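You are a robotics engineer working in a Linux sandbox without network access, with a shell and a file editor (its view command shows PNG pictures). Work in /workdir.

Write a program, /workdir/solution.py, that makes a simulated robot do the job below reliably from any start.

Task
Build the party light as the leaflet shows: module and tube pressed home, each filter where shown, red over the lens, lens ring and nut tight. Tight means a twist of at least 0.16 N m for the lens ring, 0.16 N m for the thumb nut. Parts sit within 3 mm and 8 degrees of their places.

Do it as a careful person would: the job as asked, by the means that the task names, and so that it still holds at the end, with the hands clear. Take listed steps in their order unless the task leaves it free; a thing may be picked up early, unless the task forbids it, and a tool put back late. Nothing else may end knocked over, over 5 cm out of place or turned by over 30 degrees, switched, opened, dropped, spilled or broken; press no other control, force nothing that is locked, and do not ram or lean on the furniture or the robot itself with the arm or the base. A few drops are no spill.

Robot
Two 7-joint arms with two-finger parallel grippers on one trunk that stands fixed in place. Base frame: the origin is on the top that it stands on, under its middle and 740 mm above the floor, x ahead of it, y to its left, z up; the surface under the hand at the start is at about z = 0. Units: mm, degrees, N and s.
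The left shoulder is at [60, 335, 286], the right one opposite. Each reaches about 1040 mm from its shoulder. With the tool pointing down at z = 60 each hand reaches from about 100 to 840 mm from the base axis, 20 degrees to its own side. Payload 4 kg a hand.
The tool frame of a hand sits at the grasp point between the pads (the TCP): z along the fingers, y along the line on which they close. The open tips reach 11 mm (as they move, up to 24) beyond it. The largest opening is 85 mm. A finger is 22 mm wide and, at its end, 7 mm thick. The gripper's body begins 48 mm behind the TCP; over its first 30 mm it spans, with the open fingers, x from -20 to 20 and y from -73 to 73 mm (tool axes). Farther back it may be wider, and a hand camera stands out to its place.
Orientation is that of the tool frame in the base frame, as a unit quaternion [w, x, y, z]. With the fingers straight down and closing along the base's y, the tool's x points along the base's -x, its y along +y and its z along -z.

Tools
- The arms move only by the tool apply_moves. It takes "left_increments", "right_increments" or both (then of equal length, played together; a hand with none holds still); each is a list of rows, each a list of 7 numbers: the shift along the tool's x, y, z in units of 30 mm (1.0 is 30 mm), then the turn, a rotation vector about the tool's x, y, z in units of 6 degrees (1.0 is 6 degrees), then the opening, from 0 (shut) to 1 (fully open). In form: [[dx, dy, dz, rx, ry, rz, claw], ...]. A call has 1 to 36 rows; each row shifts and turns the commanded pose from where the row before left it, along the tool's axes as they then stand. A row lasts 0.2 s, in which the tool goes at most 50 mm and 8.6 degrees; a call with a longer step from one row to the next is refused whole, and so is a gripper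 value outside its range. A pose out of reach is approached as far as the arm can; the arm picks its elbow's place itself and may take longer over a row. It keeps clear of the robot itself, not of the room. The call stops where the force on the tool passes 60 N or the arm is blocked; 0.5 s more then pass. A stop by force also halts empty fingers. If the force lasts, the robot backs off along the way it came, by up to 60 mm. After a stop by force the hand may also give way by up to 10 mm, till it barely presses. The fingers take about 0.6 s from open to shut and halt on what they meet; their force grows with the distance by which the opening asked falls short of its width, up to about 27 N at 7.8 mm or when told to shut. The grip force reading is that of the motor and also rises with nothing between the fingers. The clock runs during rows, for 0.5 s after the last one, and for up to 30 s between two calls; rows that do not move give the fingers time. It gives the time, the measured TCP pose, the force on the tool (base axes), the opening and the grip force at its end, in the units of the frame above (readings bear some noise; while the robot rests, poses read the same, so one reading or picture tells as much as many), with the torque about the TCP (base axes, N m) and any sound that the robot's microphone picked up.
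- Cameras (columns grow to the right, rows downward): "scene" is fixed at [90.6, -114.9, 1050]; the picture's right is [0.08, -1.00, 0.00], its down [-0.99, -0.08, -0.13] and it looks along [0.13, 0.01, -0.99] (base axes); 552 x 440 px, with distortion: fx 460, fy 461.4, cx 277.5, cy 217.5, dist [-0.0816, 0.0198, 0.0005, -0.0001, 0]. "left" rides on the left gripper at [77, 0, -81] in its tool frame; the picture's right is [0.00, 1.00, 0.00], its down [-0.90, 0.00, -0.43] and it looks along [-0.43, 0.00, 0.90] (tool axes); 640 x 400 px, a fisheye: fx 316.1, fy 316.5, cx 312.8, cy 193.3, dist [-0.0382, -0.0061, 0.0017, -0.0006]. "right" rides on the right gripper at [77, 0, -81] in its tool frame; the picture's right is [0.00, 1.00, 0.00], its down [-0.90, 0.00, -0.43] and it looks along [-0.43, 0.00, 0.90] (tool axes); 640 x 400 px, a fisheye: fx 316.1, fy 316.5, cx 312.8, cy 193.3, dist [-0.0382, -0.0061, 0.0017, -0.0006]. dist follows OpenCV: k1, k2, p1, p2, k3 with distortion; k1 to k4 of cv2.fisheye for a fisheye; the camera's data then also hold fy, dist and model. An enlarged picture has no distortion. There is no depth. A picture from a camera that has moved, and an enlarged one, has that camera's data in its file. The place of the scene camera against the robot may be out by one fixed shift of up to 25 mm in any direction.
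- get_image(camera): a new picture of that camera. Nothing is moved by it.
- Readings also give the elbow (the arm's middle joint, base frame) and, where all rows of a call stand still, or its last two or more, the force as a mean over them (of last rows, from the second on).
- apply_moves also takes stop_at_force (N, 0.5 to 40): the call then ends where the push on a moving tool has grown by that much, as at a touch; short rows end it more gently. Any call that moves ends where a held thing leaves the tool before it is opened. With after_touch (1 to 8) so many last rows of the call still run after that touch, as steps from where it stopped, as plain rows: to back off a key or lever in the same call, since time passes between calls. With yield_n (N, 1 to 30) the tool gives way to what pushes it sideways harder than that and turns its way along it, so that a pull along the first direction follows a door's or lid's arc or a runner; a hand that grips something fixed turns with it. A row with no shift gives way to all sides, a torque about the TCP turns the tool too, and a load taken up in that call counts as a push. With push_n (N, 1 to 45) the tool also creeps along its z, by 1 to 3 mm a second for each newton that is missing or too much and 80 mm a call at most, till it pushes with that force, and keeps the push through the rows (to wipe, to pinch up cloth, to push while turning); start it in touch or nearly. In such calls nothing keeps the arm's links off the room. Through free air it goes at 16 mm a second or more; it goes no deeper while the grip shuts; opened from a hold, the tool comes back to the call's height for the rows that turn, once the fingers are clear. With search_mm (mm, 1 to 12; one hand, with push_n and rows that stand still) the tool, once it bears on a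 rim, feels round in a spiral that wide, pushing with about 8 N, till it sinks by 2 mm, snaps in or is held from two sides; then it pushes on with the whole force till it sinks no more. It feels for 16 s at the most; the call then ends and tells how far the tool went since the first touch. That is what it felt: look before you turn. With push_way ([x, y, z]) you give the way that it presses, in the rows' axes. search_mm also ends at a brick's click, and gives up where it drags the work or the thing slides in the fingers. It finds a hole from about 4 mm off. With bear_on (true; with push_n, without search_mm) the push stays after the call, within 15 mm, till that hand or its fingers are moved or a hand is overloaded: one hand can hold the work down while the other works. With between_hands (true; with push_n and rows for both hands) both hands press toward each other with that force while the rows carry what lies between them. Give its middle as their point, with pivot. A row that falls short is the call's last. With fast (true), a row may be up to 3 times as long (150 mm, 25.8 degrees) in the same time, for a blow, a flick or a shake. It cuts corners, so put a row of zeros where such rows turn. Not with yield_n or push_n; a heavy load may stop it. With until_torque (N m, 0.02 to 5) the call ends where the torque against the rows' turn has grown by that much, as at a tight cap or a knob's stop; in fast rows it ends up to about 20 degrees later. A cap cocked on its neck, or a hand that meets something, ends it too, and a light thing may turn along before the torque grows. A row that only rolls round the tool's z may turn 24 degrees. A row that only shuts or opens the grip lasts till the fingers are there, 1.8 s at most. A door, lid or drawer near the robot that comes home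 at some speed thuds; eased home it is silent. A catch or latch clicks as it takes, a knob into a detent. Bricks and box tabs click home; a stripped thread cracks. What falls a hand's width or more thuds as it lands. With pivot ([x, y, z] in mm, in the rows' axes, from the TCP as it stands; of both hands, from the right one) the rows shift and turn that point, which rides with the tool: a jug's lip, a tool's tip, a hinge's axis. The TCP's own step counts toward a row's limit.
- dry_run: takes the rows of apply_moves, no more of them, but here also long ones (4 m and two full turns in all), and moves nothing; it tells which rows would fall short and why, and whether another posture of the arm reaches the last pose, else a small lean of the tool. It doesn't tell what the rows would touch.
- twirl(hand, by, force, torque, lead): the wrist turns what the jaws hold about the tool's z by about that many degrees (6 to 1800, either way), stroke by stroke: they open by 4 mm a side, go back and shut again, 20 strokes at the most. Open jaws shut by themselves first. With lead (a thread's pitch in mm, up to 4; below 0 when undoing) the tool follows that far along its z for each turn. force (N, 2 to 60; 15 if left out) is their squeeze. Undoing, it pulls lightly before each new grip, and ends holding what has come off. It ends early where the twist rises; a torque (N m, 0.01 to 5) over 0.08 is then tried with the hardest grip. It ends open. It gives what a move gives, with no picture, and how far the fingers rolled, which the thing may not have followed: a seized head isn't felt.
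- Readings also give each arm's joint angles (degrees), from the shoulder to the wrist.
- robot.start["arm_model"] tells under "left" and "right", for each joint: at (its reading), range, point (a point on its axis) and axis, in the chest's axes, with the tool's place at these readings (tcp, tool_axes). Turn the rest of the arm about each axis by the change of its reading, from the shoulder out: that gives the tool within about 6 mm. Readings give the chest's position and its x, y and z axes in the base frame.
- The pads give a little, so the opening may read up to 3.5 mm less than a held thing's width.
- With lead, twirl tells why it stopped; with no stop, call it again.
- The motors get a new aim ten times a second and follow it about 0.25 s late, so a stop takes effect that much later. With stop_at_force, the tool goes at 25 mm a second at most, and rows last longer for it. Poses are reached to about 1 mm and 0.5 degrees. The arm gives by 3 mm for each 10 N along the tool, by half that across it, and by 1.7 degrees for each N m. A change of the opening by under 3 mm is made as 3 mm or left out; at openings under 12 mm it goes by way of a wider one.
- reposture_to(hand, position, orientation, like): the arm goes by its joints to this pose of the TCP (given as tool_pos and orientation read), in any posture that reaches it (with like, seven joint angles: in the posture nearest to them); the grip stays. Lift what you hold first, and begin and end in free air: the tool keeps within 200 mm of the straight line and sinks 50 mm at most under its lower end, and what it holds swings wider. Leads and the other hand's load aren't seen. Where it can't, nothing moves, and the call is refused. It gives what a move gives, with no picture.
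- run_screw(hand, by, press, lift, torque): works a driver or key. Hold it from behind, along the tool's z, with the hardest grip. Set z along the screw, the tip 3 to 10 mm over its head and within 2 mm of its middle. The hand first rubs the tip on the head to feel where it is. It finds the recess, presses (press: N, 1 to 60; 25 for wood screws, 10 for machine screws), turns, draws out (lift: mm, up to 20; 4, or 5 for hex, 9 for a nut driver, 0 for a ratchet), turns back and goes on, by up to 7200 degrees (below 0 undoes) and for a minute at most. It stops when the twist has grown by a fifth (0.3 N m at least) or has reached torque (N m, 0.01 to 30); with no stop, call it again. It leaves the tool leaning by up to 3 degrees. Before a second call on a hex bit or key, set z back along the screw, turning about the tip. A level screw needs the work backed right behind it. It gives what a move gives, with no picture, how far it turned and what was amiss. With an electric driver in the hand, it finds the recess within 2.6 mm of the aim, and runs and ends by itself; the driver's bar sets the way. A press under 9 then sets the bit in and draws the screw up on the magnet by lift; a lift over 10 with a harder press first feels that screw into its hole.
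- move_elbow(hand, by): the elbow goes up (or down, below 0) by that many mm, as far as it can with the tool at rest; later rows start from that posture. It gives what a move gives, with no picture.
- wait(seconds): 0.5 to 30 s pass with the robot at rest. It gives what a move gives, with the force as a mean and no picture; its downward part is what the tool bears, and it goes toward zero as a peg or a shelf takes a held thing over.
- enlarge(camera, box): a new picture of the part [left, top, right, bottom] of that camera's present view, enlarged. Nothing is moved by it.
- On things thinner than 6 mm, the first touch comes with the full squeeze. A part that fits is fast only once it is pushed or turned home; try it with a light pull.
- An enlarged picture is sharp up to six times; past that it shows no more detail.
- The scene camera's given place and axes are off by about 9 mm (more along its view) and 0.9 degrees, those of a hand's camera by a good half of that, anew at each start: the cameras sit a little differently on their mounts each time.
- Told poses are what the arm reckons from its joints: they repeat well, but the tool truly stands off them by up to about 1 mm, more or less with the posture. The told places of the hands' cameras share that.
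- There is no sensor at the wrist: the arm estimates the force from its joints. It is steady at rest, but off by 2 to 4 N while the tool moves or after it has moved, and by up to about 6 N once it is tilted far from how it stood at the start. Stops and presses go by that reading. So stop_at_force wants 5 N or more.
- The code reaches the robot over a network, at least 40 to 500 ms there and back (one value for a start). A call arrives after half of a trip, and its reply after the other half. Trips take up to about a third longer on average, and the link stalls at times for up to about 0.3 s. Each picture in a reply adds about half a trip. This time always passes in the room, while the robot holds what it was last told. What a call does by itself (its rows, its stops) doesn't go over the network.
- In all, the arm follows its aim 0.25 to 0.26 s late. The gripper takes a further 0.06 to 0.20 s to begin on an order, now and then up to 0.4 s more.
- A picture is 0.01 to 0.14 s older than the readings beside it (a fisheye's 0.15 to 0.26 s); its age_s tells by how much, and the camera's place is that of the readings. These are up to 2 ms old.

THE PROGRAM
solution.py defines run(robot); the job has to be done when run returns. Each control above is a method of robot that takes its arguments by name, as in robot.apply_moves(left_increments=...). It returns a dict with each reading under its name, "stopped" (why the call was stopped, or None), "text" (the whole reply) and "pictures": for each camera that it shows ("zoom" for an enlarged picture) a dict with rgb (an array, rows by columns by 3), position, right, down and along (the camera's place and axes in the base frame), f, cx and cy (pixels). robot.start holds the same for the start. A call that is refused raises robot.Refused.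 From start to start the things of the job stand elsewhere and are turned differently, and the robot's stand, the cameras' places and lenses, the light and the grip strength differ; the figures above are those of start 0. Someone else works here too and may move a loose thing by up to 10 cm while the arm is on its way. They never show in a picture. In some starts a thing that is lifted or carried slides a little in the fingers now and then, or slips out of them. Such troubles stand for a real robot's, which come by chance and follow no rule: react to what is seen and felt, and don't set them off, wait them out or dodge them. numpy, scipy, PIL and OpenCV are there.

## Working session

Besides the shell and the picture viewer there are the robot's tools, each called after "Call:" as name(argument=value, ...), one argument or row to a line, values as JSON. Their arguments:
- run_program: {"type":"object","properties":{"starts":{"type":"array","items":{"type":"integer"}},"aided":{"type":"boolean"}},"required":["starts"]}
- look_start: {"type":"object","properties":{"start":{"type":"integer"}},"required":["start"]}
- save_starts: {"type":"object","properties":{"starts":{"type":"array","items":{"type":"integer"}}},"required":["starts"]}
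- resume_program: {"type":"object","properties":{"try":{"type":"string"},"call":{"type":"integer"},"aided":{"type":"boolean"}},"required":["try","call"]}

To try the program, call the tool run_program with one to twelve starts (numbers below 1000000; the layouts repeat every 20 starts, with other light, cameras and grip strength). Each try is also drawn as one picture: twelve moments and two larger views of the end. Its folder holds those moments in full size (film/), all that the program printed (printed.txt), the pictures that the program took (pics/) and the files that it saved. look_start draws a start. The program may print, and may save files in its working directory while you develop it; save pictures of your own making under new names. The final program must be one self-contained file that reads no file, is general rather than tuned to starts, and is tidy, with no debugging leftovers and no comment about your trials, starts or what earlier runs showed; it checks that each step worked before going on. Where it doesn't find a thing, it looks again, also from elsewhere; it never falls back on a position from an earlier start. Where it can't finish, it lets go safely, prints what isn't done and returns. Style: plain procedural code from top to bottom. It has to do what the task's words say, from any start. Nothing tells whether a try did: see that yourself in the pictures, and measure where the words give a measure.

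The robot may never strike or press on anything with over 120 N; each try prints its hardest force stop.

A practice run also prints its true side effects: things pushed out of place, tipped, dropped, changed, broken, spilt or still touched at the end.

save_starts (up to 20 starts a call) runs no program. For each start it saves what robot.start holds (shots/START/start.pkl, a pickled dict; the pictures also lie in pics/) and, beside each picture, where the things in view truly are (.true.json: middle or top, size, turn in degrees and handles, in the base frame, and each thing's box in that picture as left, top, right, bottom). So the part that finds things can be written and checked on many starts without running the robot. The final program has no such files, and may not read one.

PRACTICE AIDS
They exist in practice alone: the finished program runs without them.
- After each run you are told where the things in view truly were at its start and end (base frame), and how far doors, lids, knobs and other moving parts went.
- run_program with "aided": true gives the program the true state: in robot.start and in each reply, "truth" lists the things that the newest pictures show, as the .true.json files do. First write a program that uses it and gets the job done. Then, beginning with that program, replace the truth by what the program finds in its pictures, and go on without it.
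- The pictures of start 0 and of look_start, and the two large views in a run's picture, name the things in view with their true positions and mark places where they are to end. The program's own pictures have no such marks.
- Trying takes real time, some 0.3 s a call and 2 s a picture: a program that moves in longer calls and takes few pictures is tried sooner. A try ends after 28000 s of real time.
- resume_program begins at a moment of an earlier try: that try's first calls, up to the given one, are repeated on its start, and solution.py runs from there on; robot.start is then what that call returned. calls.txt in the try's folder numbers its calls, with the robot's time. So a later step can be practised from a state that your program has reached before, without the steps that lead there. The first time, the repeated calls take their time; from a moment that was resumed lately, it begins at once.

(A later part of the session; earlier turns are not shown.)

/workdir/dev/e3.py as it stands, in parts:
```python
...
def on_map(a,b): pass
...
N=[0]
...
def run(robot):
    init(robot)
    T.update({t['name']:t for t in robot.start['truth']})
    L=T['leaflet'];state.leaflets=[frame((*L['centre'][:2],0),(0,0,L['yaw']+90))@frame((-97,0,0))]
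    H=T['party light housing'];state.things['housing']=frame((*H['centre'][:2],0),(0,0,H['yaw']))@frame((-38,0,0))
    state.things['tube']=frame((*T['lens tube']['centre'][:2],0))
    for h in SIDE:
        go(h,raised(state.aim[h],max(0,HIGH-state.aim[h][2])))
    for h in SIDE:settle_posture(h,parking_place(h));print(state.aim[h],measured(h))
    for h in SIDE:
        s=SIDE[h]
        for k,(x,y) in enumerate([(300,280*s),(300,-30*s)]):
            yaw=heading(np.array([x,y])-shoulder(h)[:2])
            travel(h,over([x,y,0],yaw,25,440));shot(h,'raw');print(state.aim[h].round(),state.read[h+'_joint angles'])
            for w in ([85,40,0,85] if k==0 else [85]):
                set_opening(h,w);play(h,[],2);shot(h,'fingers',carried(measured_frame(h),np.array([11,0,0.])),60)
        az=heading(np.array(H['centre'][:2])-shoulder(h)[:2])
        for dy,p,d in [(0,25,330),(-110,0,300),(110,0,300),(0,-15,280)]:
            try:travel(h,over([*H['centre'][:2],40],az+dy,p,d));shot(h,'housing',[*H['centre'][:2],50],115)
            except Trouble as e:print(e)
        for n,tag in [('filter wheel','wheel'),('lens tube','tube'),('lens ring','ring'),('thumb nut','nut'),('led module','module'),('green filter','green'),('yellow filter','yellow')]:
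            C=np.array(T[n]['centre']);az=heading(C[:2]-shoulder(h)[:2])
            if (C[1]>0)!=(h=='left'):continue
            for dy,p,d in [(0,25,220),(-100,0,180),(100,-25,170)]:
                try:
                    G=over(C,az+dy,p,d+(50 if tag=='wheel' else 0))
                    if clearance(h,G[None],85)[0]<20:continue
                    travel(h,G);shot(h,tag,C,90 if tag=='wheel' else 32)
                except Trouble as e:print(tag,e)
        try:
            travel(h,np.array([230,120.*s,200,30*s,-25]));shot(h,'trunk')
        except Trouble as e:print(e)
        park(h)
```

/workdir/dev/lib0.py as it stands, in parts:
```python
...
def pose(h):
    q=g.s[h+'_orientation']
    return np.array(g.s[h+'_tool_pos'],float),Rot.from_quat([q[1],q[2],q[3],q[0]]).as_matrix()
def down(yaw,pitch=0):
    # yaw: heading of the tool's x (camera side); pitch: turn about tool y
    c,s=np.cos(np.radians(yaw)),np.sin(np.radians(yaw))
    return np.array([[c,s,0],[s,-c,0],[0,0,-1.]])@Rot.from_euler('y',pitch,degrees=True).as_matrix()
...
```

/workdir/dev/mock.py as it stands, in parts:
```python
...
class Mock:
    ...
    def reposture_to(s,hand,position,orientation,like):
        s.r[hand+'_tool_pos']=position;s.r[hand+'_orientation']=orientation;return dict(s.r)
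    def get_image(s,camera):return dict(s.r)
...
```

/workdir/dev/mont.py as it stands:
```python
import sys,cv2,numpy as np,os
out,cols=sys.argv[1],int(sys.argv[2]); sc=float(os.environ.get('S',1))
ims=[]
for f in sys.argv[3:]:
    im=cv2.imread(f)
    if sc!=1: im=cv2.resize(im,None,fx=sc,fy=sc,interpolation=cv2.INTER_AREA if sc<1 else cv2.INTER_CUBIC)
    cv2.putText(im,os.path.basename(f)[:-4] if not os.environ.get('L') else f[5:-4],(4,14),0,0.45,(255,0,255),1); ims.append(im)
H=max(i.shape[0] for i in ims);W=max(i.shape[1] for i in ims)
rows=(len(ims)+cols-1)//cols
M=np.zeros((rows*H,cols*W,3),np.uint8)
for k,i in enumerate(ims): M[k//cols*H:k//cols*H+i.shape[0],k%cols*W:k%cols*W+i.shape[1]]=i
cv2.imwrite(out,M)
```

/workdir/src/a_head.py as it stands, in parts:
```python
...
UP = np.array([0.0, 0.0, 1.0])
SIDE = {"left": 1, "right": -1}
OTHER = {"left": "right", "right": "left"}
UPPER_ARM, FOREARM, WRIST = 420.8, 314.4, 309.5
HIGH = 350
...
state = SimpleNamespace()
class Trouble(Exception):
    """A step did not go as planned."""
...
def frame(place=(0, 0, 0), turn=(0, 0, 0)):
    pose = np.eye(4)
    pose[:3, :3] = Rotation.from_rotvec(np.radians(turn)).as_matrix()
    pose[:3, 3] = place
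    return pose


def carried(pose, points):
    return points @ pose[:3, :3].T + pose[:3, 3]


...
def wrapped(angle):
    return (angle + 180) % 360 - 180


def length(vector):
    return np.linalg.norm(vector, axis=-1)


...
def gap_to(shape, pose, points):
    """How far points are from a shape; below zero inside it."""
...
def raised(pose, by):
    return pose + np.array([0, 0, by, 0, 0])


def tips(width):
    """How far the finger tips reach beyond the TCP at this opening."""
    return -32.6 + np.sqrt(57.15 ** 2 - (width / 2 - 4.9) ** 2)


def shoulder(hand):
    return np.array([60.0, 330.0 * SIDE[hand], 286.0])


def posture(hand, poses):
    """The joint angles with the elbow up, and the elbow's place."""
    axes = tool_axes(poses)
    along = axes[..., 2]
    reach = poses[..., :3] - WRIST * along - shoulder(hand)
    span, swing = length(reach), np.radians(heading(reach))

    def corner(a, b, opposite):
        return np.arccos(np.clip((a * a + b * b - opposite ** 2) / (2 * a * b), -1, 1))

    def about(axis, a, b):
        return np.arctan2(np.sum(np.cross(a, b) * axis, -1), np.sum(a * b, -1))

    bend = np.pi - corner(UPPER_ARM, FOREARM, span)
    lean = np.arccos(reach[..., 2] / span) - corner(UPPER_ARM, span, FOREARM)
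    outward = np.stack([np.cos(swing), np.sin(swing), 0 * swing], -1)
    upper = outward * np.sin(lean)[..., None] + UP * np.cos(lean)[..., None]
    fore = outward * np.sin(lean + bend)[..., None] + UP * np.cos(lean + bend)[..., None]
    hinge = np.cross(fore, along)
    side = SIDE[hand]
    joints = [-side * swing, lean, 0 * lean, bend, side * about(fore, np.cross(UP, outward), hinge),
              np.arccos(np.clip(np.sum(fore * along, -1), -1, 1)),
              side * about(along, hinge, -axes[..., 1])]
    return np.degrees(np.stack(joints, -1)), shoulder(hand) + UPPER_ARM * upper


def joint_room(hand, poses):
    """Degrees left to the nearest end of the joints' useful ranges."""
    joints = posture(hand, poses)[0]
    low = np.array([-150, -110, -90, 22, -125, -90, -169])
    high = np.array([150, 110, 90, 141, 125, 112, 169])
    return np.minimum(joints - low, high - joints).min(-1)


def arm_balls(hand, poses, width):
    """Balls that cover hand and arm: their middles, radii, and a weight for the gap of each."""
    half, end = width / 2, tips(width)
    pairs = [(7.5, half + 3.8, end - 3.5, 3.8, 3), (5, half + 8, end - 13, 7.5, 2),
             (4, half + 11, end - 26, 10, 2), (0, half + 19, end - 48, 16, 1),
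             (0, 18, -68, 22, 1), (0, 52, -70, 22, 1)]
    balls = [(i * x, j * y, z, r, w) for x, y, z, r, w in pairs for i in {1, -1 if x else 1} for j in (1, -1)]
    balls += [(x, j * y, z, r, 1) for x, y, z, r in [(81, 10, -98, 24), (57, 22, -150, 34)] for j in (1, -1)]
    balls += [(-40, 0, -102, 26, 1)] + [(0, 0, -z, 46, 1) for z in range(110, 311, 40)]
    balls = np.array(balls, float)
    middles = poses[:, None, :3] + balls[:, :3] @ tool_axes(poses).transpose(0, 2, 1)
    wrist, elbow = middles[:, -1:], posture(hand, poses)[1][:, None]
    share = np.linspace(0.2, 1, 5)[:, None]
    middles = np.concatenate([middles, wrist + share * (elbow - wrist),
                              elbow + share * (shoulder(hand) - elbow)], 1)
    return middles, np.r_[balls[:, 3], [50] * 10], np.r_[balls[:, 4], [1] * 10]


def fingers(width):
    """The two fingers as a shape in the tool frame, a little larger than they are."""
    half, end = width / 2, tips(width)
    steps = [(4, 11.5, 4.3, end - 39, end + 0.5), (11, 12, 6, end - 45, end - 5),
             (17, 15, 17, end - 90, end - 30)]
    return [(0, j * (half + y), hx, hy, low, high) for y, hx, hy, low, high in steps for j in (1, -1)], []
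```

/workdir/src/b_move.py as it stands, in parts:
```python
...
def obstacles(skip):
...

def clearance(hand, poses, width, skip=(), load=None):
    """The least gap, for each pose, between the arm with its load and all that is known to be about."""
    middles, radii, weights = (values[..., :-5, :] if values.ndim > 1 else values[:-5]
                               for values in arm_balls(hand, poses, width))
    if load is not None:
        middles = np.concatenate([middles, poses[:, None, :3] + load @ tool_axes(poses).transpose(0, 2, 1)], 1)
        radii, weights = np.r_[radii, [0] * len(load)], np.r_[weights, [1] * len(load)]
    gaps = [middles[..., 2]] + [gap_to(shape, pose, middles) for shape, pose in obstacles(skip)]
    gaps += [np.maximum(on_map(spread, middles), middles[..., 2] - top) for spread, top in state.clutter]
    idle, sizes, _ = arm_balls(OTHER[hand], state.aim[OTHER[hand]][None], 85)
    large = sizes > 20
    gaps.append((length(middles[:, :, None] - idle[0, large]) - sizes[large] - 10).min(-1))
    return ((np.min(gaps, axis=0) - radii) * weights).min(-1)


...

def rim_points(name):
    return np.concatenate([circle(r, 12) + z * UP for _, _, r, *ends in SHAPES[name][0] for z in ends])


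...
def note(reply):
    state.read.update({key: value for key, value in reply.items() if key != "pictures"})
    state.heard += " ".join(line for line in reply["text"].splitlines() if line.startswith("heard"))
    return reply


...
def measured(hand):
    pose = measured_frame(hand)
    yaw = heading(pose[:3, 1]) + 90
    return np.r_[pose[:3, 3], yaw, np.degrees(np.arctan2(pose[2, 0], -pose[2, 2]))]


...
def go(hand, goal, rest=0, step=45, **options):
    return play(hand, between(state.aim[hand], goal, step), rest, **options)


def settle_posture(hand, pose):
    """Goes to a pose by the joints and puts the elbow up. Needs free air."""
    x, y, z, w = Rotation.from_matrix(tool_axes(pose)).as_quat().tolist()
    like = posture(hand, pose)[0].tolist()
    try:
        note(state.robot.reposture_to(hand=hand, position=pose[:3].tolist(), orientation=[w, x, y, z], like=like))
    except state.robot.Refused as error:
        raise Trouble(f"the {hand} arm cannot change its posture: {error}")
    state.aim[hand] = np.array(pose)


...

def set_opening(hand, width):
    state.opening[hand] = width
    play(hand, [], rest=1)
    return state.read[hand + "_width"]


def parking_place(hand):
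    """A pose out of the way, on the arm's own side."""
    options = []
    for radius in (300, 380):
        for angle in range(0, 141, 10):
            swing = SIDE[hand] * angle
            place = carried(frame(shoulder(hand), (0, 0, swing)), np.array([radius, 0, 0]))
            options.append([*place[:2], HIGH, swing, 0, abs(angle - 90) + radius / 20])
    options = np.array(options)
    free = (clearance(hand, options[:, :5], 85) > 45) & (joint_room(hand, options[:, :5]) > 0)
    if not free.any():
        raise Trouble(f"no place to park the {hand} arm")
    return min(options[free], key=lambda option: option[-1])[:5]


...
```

```bash
cd /workdir && python3 - <<'EOF'
s=open('src/a_head.py').read()
s=s.replace('''    """The joint angles with the elbow up, and the elbow's place."""''','''    """The joint angles that reach these poses with the elbow up."""''')
s=s.replace('''    upper = outward * np.sin(lean)[..., None] + UP * np.cos(lean)[..., None]\n''','')
s=s.replace('''    return np.degrees(np.stack(joints, -1)), shoulder(hand) + UPPER_ARM * upper
''','''    return np.degrees(np.stack(joints, -1))


def arm_chain(hand, joints):
    """Shoulder, elbow, wrist and TCP for rows of joint angles, and the tool's axes."""
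    rolls = joints[:, ::2] * SIDE[hand] * [-1, 1, 1, 1] + [0, 0, 0, 180]
    turn, places = Rotation.identity(), [shoulder(hand) + 0 * joints[:, :3]]
    for i, link in enumerate((UPPER_ARM, FOREARM, WRIST)):
        turn = turn * Rotation.from_euler("ZY", np.c_[rolls[:, i], joints[:, 2 * i + 1]], degrees=True)
        places.append(places[-1] + turn.apply(link * UP))
    return np.stack(places, 1), (turn * Rotation.from_rotvec(rolls[:, 3:] * UP, degrees=True)).as_matrix()
''')
s=s.replace('''def joint_room(hand, poses):''','''def joint_room(joints):''').replace('''    joints = posture(hand, poses)[0]\n''','')
i=s.index('def arm_balls');j=s.index('def fingers')
s=s[:i]+'''def arm_balls(hand, joints, width, load=()):
    """Balls that cover load, hand and forearm: their middles, radii, and a weight for each one's gap."""
    half, end = width / 2, tips(width)
    pairs = [(7.5, half + 3.8, end - 3.5, 3.8, 3), (5, half + 8, end - 13, 7.5, 2),
             (4, half + 11, end - 26, 10, 2), (0, half + 19, end - 48, 16, 1),
             (0, 18, -68, 22, 1), (0, 52, -70, 22, 1)]
    balls = [(i * x, j * y, z, r, w) for x, y, z, r, w in pairs for i in {1, -1 if x else 1} for j in (1, -1)]
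    balls += [(x, j * y, z, r, 1) for x, y, z, r in [(81, 10, -98, 24), (57, 22, -150, 34)] for j in (1, -1)]
    balls += [(-40, 0, -102, 26, 1)] + [(0, 0, -z, 46, 1) for z in range(110, 311, 40)]
    balls = np.array(balls + [(*point, 0, 1) for point in load], float)
    places, axes = arm_chain(hand, joints)
    middles = places[:, 3:] + balls[:, :3] @ axes.transpose(0, 2, 1)
    forearm = places[:, 2:3] + np.linspace(0.2, 1, 5)[:, None] * (places[:, 1:2] - places[:, 2:3])
    return np.concatenate([middles, forearm], 1), np.r_[balls[:, 3], [55] * 5], np.r_[balls[:, 4], [1] * 5]


'''+s[j:]
open('src/a_head.py','w').write(s)
s=open('src/b_move.py').read()
i=s.index('def clearance');j=s.index('def rim_points')
s=s[:i]+'''def clearance(hand, joints, width, skip=(), load=()):
    """The least gap, for each posture, between the arm with its load and all that is known to be about."""
    middles, radii, weights = arm_balls(hand, joints, width, load)
    gaps = [middles[..., 2]] + [gap_to(shape, pose, middles) for shape, pose in obstacles(skip)]
    gaps += [np.maximum(on_map(spread, middles), middles[..., 2] - top) for spread, top in state.clutter]
    idle = np.array([state.read[OTHER[hand] + "_joint angles"]])
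    chain = arm_chain(OTHER[hand], idle)[0][0]
    spine = np.concatenate([np.linspace(a, b, 6) for a, b in zip(chain, chain[1:])])
    gaps.append((length(middles[:, :, None] - spine) - np.repeat([65, 65, 95], 6)).min(-1))
    return ((np.min(gaps, axis=0) - radii) * weights).min(-1)


def between(a, b, step=45, turn=8):
    count = int(np.ceil(max(length(b[:3] - a[:3]) / step, length(b[3:] - a[3:]) / turn, 1)))
    return list(np.linspace(a, b, count + 1)[1:])


def crossing_height(hand, goal):
    """The lowest height at which the arm can swing over to a pose, or None."""
    start, width = state.aim[hand], state.opening[hand] or state.read[hand + "_width"]
    load = carried(state.held.pose, rim_points(state.held.name)) if state.held else ()
    floor = max(start[2], goal[2])
    for height in [floor] + [z for z in range(100, 461, 40) if z > floor]:
        ends = posture(hand, np.array([raised(pose, height - pose[2]) for pose in (start, goal)]))
        if ends[:, 3].min() > 15 and clearance(hand, np.linspace(*ends, 40), width, load=load).min() > 20:
            return height
    return None


'''+s[j:]
i=s.index('def settle_posture');j=s.index('def set_opening')
s=s[:i]+'''def swing(hand, goal):
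    """Goes to a pose by the joints, which also puts the elbow up."""
    start, end = np.array(state.read[hand + "_joint angles"]), posture(hand, goal)
    legs = int(max(abs(end - start)[[0, 4, 5]]) // 80) + 1
    for joints in np.linspace(start, end, legs + 1)[1:]:
        places, axes = arm_chain(hand, joints[None])
        x, y, z, w = Rotation.from_matrix(axes[0]).as_quat().tolist()
        try:
            reply = note(state.robot.reposture_to(hand=hand, position=places[0, 3].tolist(),
                                                  orientation=[w, x, y, z], like=joints.tolist()))
        except state.robot.Refused as error:
            reply = {"stopped": str(error)}
        if reply["stopped"]:
            state.aim[hand] = measured(hand)
            raise Trouble(f"the {hand} arm stopped: {reply['stopped']}")
    state.aim[hand] = np.array(goal)


def travel(hand, goal, rest=2):
    """Straight up, over, and straight down."""
    height = crossing_height(hand, goal)
    if height is None:
        raise Trouble(f"no clear way for the {hand} arm")
    if height > state.aim[hand][2] + 1:
        go(hand, raised(state.aim[hand], height - state.aim[hand][2]))
    swing(hand, raised(goal, height - goal[2]))
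    go(hand, goal, rest)


'''+s[j:]
s=s.replace('''            swing = SIDE[hand] * angle
            place = carried(frame(shoulder(hand), (0, 0, swing)), np.array([radius, 0, 0]))
            options.append([*place[:2], HIGH, swing, 0,''','''            yaw = SIDE[hand] * angle
            place = carried(frame(shoulder(hand), (0, 0, yaw)), np.array([radius, 0, 0]))
            options.append([*place[:2], HIGH, yaw, 0,''')
s=s.replace("free = (clearance(hand, options[:, :5], 85) > 45) & (joint_room(hand, options[:, :5]) > 0)","free = clearance(hand, posture(hand, options[:, :5]), 85) > 45")
open('src/b_move.py','w').write(s)
s=open('dev/e3.py').read().replace("settle_posture(","swing(").replace("clearance(h,G[None],85)[0]<20","clearance(h,posture(h,G[None]),85)[0]<20 or joint_room(posture(h,G))<0").replace("print(state.aim[h].round(),state.read[h+'_joint angles'])","print(state.aim[h].round(),state.read[h+'_joint angles'],posture(h,state.aim[h]).round())")
s=s.replace("    N[0]+=1","    N[0]+=1;print(tag,(measured(h)-state.aim[h]).round(1)%360 if 0 else wrapped(measured(h)-state.aim[h]).round(1),(state.read[h+'_joint angles']-posture(h,state.aim[h])).round())")
open('dev/e3.py','w').write(s)
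s=open('dev/mock.py').read().replace("s.r[hand+'_orientation']=orientation;","s.r[hand+'_orientation']=orientation;s.r[hand+'_joint angles']=like;")
open('dev/mock.py','w').write(s)
EOF
cat src/a_head.py src/b_move.py dev/e3.py > solution.py; cd /tmp/w && python3 - <<'EOF' | grep -v '\]$'
import sys,time;sys.path[:0]=['/workdir','/workdir/dev']
import solution as S,mock
for n in (2,6):
    t=time.time();m=mock.Mock(n);S.run(m);print(m.rows,time.time()-t)
EOF
```

```text
[ 60. 630. 350.  90.   0.] [6.00000000e+01 6.30000000e+02 3.50000000e+02 9.00000000e+01
[  60. -630.  350.  -90.    0.] [ 6.00000000e+01 -6.30000000e+02  3.50000000e+02 -9.00000000e+01
134 0.24259686470031738
[ 60. 630. 350.  90.   0.] [6.00000000e+01 6.30000000e+02 3.50000000e+02 9.00000000e+01
[  60. -630.  350.  -90.    0.] [ 6.00000000e+01 -6.30000000e+02  3.50000000e+02 -9.00000000e+01
174 0.3263375759124756
```

Call:
run_program(
  starts=[2,6],
  aided=true,
)

```text
start 2: the program ran to its end; ended at 264 s after 128 calls; force stops 0; side effects: none; picture: runs/024_start2/film.png
truly, at the start (base frame, mm): party light housing middle [343.0, 38.0, 66.0], turned -17.0 degrees; filter wheel middle [419.0, -200.0, 12.0], turned 178.0 degrees; red filter middle [474.0, -89.0, 9.0], turned -119.0 degrees; green filter middle [364.0, 233.0, 9.0], turned -106.0 degrees; blue filter middle [150.0, -318.0, 9.0], turned -30.0 degrees; yellow filter middle [159.0, -139.0, 9.0], turned 6.0 degrees; led module middle [399.0, 298.0, 12.0], turned -87.0 degrees; lens tube middle [286.0, -92.0, 21.0], turned -71.0 degrees; lens ring middle [204.0, 88.0, 8.0], turned 78.0 degrees; thumb nut middle [210.0, -41.0, 8.0], turned -14.0 degrees; leaflet middle [609.0, 20.0, 133.0], turned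 -90.0 degrees; lamp holder block middle [245.0, 170.0, 8.0], turned -90.0 degrees
truly, at the end (base frame, mm): party light housing middle [343.0, 38.0, 66.0], turned -17.0 degrees; filter wheel middle [419.0, -200.0, 12.0], turned 178.0 degrees; red filter middle [474.0, -89.0, 9.0], turned -119.0 degrees; green filter middle [364.0, 233.0, 9.0], turned -106.0 degrees; blue filter middle [150.0, -318.0, 9.0], turned -30.0 degrees; yellow filter middle [159.0, -139.0, 9.0], turned 6.0 degrees; led module middle [399.0, 298.0, 12.0], turned -87.0 degrees; lens tube middle [286.0, -92.0, 21.0], turned -71.0 degrees; lens ring middle [204.0, 88.0, 8.0], turned 78.0 degrees; thumb nut middle [210.0, -41.0, 8.0], turned -14.0 degrees; turntable plinth middle [320.0, -740.0, 29.0], turned -90.0 degrees; platter middle [303.0, -485.0, 20.0], turned -90.0 degrees
0.  0.  0.]
fingers [-0.   0.2 -0.3 -0.2 -0.1] [ 1.  0.  0. -0.  0.  0.  0.]
fingers [-0.   0.1 -0.3 -0.2 -0.1] [ 1.  0.  0. -0.  0.  0.  0.]
fingers [-0.   0.1 -0.4 -0.2 -0.1] [ 1.  0.  0. -0.  0.  0.  0.]
raw [ 0.   0.5 -0.2  0.1  0.1] [-3. -0. -3.  0. -0. -0.  0.]
[282.  -4. 334. -56.  25.] [53.1, -4.2, -2.9, 111.1, -0.1, 48.0, 0.3] [ 56.  -4.  -0. 111.  -0.  48.   0.]
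fingers [ 0.   0.5 -0.3  0.1  0.1] [-3. -0. -3.  0. -0. -0.  0.]
housing [-0.7 -0.   0.4 -0.   0.3] [ 1. -0.  1.  0.  1. -0. -1.]
housing [-0.2  0.4  0.2  0.1  0. ] [-2.  0. -3. -0.  1.  0. -1.]
housing [ 0.6  0.2 -0.6  0.  -0.2] [ 0.  0.  1. -0. -1.  0.  1.]
housing [-0.1  0.2 -0.1 -0.1 -0. ] [-1.  0. -2. -0.  1.  0. -1.]
ring [-0.4  0.3  0.4  0.2 -0.2] [-2. -0. -2. -0.  2.  0. -2.]
ring [ 0.   0.3 -0.2 -0.2 -0.1] [-1.  0. -0. -0.  0.  0.  0.]
module [ 0.4 -0.2 -0.2  0.1  0. ] [-1.  0. -1. -0.  1.  0. -1.]
module [-0.3 -0.1 -0.4 -0.1 -0.3] [-0.  0. -0. -0.  0.  0.  0.]
green [-0.2  0.1  0.2  0.2  0. ] [-2.  0. -3. -0.  2.  0. -2.]
green [-0.1  0.3 -0.3 -0.1 -0. ] [-0. -0.  0.  0. -0.  0.  0.]
trunk [-0.1  0.1 -0.4 -0.  -0.2] [-1.  0. -1.  0.  0. -0.  0.]
raw [-0.1  0.   0.4 -0.2 -0.1] [-1.  0. -0. -0. -0.  0.  0.]
[ 269. -286.  334.   12.   25.] [11.2, -33.2, -0.1, 127.4, -0.1, 60.9, 0.3] [ 12. -33.  -0. 128.   0.  61.  -0.]
fingers [-0.1  0.   0.4 -0.2 -0.1] [-1.  0. -0. -0. -0.  0.  0.]
fingers [-0.1  0.   0.4 -0.2 -0.1] [-1.  0. -0. -0. -0.  0.  0.]
fingers [-0.1  0.   0.4 -0.2 -0.1] [-1.  0. -0. -0. -0.  0.  0.]
fingers [-0.1  0.   0.4 -0.2 -0.1] [-1.  0. -0. -0. -0.  0.  0.]
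raw [ 0.4  0.4 -0.1 -0.1 -0. ] [-2.  0. -2. -0. -1. -0.  1.]
[282.   4. 334.  56.  25.] [53.9, -4.1, -1.8, 110.9, -0.7, 48.1, 0.8] [ 56.  -4.  -0. 111.  -0.  48.   0.]
fingers [ 0.4  0.4 -0.1 -0.1 -0. ] [-2.  0. -2. -0. -1. -0.  1.]
housing [-0.  -0.6 -0.  -0.   0.1] [-1. -0. -1.  0. -1. -0.  1.]
housing [-0.  -0.2  0.2  0.2 -0.2] [ 0. -0.  1.  0. -0. -0.  1.]
housing [-0.  -0.2 -0.2 -0.3  0. ] [-3. -0. -4.  0.  2. -0. -1.]
housing [-0.3 -0.6 -0.2 -0.   0.2] [ 0. -0.  1.  1. -1. -0.  1.]
wheel [-0.  -0.1  0.2 -0.2 -0.1] [ 2. -0.  2. -0. -1.  0.  1.]
wheel [ 0.1  0.4 -0.1  0.1  0. ] [ 2. -0.  2.  0. -1. -0.  2.]
wheel [-0.  -0.6  0.2 -0.1  0.1] [-1. -0. -1.  0.  1.  0. -1.]
tube [-0.1 -0.9 -0.2  0.   0. ] [ 1. -0.  2.  0. -1.  0.  1.]
tube [0.2 0.3 0.3 0.  0.2] [-1. -0. -1.  0.  0. -0. -0.]
nut [ 0.3 -0.4 -0.  -0.1  0.1] [ 1. -0.  1. -0. -1.  0.  1.]
trunk [-0.1 -0.4 -0.4 -0.1  0. ] [-0.  0.  0.  0.  0.  0. -0.]

start 6: the program ran to its end; ended at 273 s after 133 calls; force stops 0; side effects: none; picture: runs/024_start6/film.png
truly, at the start (base frame, mm): party light housing middle [197.0, 32.0, 66.0], turned -7.0 degrees; filter wheel middle [372.0, -267.0, 12.0], turned 87.0 degrees; red filter middle [143.0, -260.0, 9.0], turned 121.0 degrees; green filter middle [63.0, 146.0, 9.0], turned 105.0 degrees; blue filter middle [276.0, -99.0, 9.0], turned -149.0 degrees; yellow filter middle [394.0, -6.0, 9.0], turned -109.0 degrees; led module middle [324.0, 173.0, 12.0], turned -36.0 degrees; lens tube middle [306.0, 270.0, 21.0], turned -110.0 degrees; lens ring middle [423.0, 91.0, 8.0], turned -113.0 degrees; thumb nut middle [333.0, -29.0, 8.0], turned 59.0 degrees; leaflet middle [603.0, 66.0, 133.0], turned -94.0 degrees; pitch knob middle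 [405.0, -400.0, 9.0], turned -90.0 degrees; lamp holder block middle [245.0, 170.0, 8.0], turned -90.0 degrees; volume knob middle [435.0, -440.0, 9.0], turned -90.0 degrees; platter middle [303.0, -485.0, 20.0], turned -90.0 degrees; idler wheel middle [440.0, -500.0, 8.0], turned -90.0 degrees
truly, at the end (base frame, mm): party light housing middle [197.0, 32.0, 66.0], turned -7.0 degrees; filter wheel middle [372.0, -267.0, 12.0], turned 87.0 degrees; red filter middle [143.0, -260.0, 9.0], turned 121.0 degrees; green filter middle [63.0, 146.0, 9.0], turned 105.0 degrees; blue filter middle [276.0, -99.0, 9.0], turned -149.0 degrees; yellow filter middle [394.0, -6.0, 9.0], turned -109.0 degrees; led module middle [324.0, 173.0, 12.0], turned -36.0 degrees; lens tube middle [306.0, 270.0, 21.0], turned -110.0 degrees; lens ring middle [423.0, 91.0, 8.0], turned -113.0 degrees; thumb nut middle [333.0, -29.0, 8.0], turned 59.0 degrees; turntable plinth middle [320.0, -740.0, 29.0], turned -90.0 degrees; platter middle [303.0, -485.0, 20.0], turned -90.0 degrees
0.  0. -0.]
fingers [ 0.2 -0.3 -0.1  0.1 -0.1] [ 0.  0.  0. -0.  0.  0. -0.]
fingers [ 0.2 -0.3 -0.2  0.1 -0.1] [ 0.  0.  0. -0.  0.  0. -0.]
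raw [-0.1  0.1 -0.4  0.1  0. ] [-4.  0. -3. -0. -0. -0.  1.]
[282.  -4. 334. -56.  25.] [52.7, -4.1, -3.1, 111.0, -0.5, 48.1, 0.7] [ 56.  -4.  -0. 111.  -0.  48.   0.]
fingers [-0.1  0.1 -0.5  0.1  0. ] [-4.  0. -3. -0. -0. -0.  1.]
housing [-0.7  0.5  0.2  0.1  0. ] [-3. -0. -2.  0. -2.  0.  2.]
housing [-0.6  0.6 -0.2  0.  -0.2] [-2. -0. -3.  0.  0. -0. -1.]
housing [ 0.1  0.7 -0.2 -0.1 -0.1] [-2.  0. -2. -0. -0.  0.  0.]
housing [-0.7  0.1 -0.3 -0.   0.1] [-1. -0. -2.  0.  1. -0. -1.]
tube [-0.6 -0.1  0.1  0.2 -0.3] [ 1. -0.  1.  0. -0. -0.  0.]
tube [ 0.2 -0.1  0.5  0.1 -0.2] [-2.  0. -1.  0.  0. -0. -0.]
ring [-0.2 -0.2  0.1 -0.2 -0. ] [-1.  0. -0.  0.  2. -0. -2.]
ring [-0.6 -0.  -0.1  0.1  0.2] [-0. -0. -0.  0.  0. -0. -0.]
ring [-0.2  0.4 -0.6  0.2  0.2] [ 1. -0.  1.  0. -0.  0.  0.]
module [ 0.3  0.1 -0.   0.2  0.3] [-3.  0. -3. -0.  2.  0. -2.]
module [-0.7 -0.   0.1 -0.1  0. ] [ 0. -0.  0.  0. -0.  0.  1.]
trunk [-0.2  0.1 -0.1  0.1 -0.1] [-1.  0. -1. -0.  0.  0. -0.]
raw [-0.   0.  -0.1 -0.2 -0.1] [-1.  0. -0. -0. -0.  0.  0.]
[ 269. -286.  334.   12.   25.] [11.1, -33.2, -0.3, 127.4, -0.1, 60.9, 0.3] [ 12. -33.  -0. 128.   0.  61.  -0.]
fingers [-0.   0.  -0.  -0.2 -0.1] [-1.  0. -0. -0. -0.  0.  0.]
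fingers [-0.   0.  -0.1 -0.2 -0.1] [-1.  0. -0. -0. -0.  0.  0.]
fingers [-0.   0.  -0.1 -0.2 -0.1] [-1.  0. -0. -0. -0.  0.  0.]
fingers [-0.   0.  -0.1 -0.2 -0.1] [-1.  0. -0. -0. -0.  0.  0.]
raw [-0.4  0.1  0.2 -0.2  0.2] [-3. -0. -2.  0. -0. -0.  0.]
[282.   4. 334.  56.  25.] [53.4, -4.3, -2.5, 111.2, -0.3, 47.9, 0.2] [ 56.  -4.  -0. 111.  -0.  48.   0.]
fingers [-0.4  0.1  0.2 -0.2  0.2] [-3. -0. -2.  0. -0. -0.  0.]
housing [-0.1 -0.8  0.1  0.  -0.1] [-3. -0. -2. -0. -1.  0.  1.]
housing [ 0.1 -0.2 -0.2  0.1 -0.4] [ 1. -0.  1.  0. -1. -0.  1.]
housing [ 0.1 -0.2 -0.1 -0.1  0.1] [-4.  0. -4. -0.  1.  0. -1.]
the right arm stopped: it found no way there; nothing moved
wheel [-0.5  0.2 -0.2  0.2 -0.2] [10. -0. 13.  0. -6.  0.  7.]
wheel [-0.2 -0.   0.2  0.   0.1] [-1. -0. -1. -0.  0.  0. -0.]
nut [ 0.3 -0.3 -0.4  0.1 -0.1] [ 1. -0.  1.  0. -1. -0.  2.]
yellow [ 0.3  0.1 -0.2  0.  -0.1] [-2.  0. -2. -0.  8.  0. -8.]
yellow [-0.4 -0.5  0.1 -0.2  0.1] [ 1. -0.  2.  0. -1. -0.  1.]
yellow [ 0.1 -0.  -0.   0.1 -0.2] [-0.  0. -0.  0.  0. -0. -0.]
trunk [ 0.2 -0.2  0.1  0.3 -0.2] [ 1. -0.  2.  0. -0.  0.  1.]
```

```bash
cd /workdir && cat > dev/pk.py <<'EOF'
import sys,pickle,cv2,os
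os.makedirs('/tmp/pk',exist_ok=True)
for f in sys.argv[1:]:
    o='/tmp/pk/'+f.split('/')[-2][-2:]+os.path.basename(f)[:-4]+'.png';cv2.imwrite(o,pickle.load(open(f,'rb'))['rgb'][...,::-1]);print(o)
EOF
sed -n 1,30p runs/024_start6/calls.txt | tr '\n' ';'; S=0.8 python3 dev/mont.py pics/a.png 3 $(python3 dev/pk.py runs/024_start2/*_{raw,trunk}.pkl runs/024_start6/*_{raw,trunk}.pkl);  S=0.8 python3 dev/mont.py pics/b.png 3 $(python3 dev/pk.py runs/024_start2/v00[2347]_fingers.pkl runs/024_start6/v00[27]_fingers.pkl)
```

```text
1 0.8 s apply_moves;2 1.9 s apply_moves;3 6.3 s reposture_to;4 10.8 s reposture_to;5 18.8 s reposture_to;6 21.5 s reposture_to;7 24.1 s reposture_to;8 25.3 s apply_moves;9 25.4 s get_image;10 26.3 s apply_moves;11 27.3 s apply_moves;12 27.4 s enlarge;13 28.6 s apply_moves;14 29.6 s apply_moves;15 29.8 s enlarge;16 31.0 s apply_moves;17 32.0 s apply_moves;18 32.1 s enlarge;19 33.8 s apply_moves;20 34.8 s apply_moves;21 34.9 s enlarge;22 37.6 s reposture_to;23 38.8 s apply_moves;24 38.9 s get_image;25 39.7 s apply_moves;26 40.7 s apply_moves;27 40.8 s enlarge;28 42.4 s reposture_to;29 43.8 s apply_moves;30 43.9 s enlarge;
```

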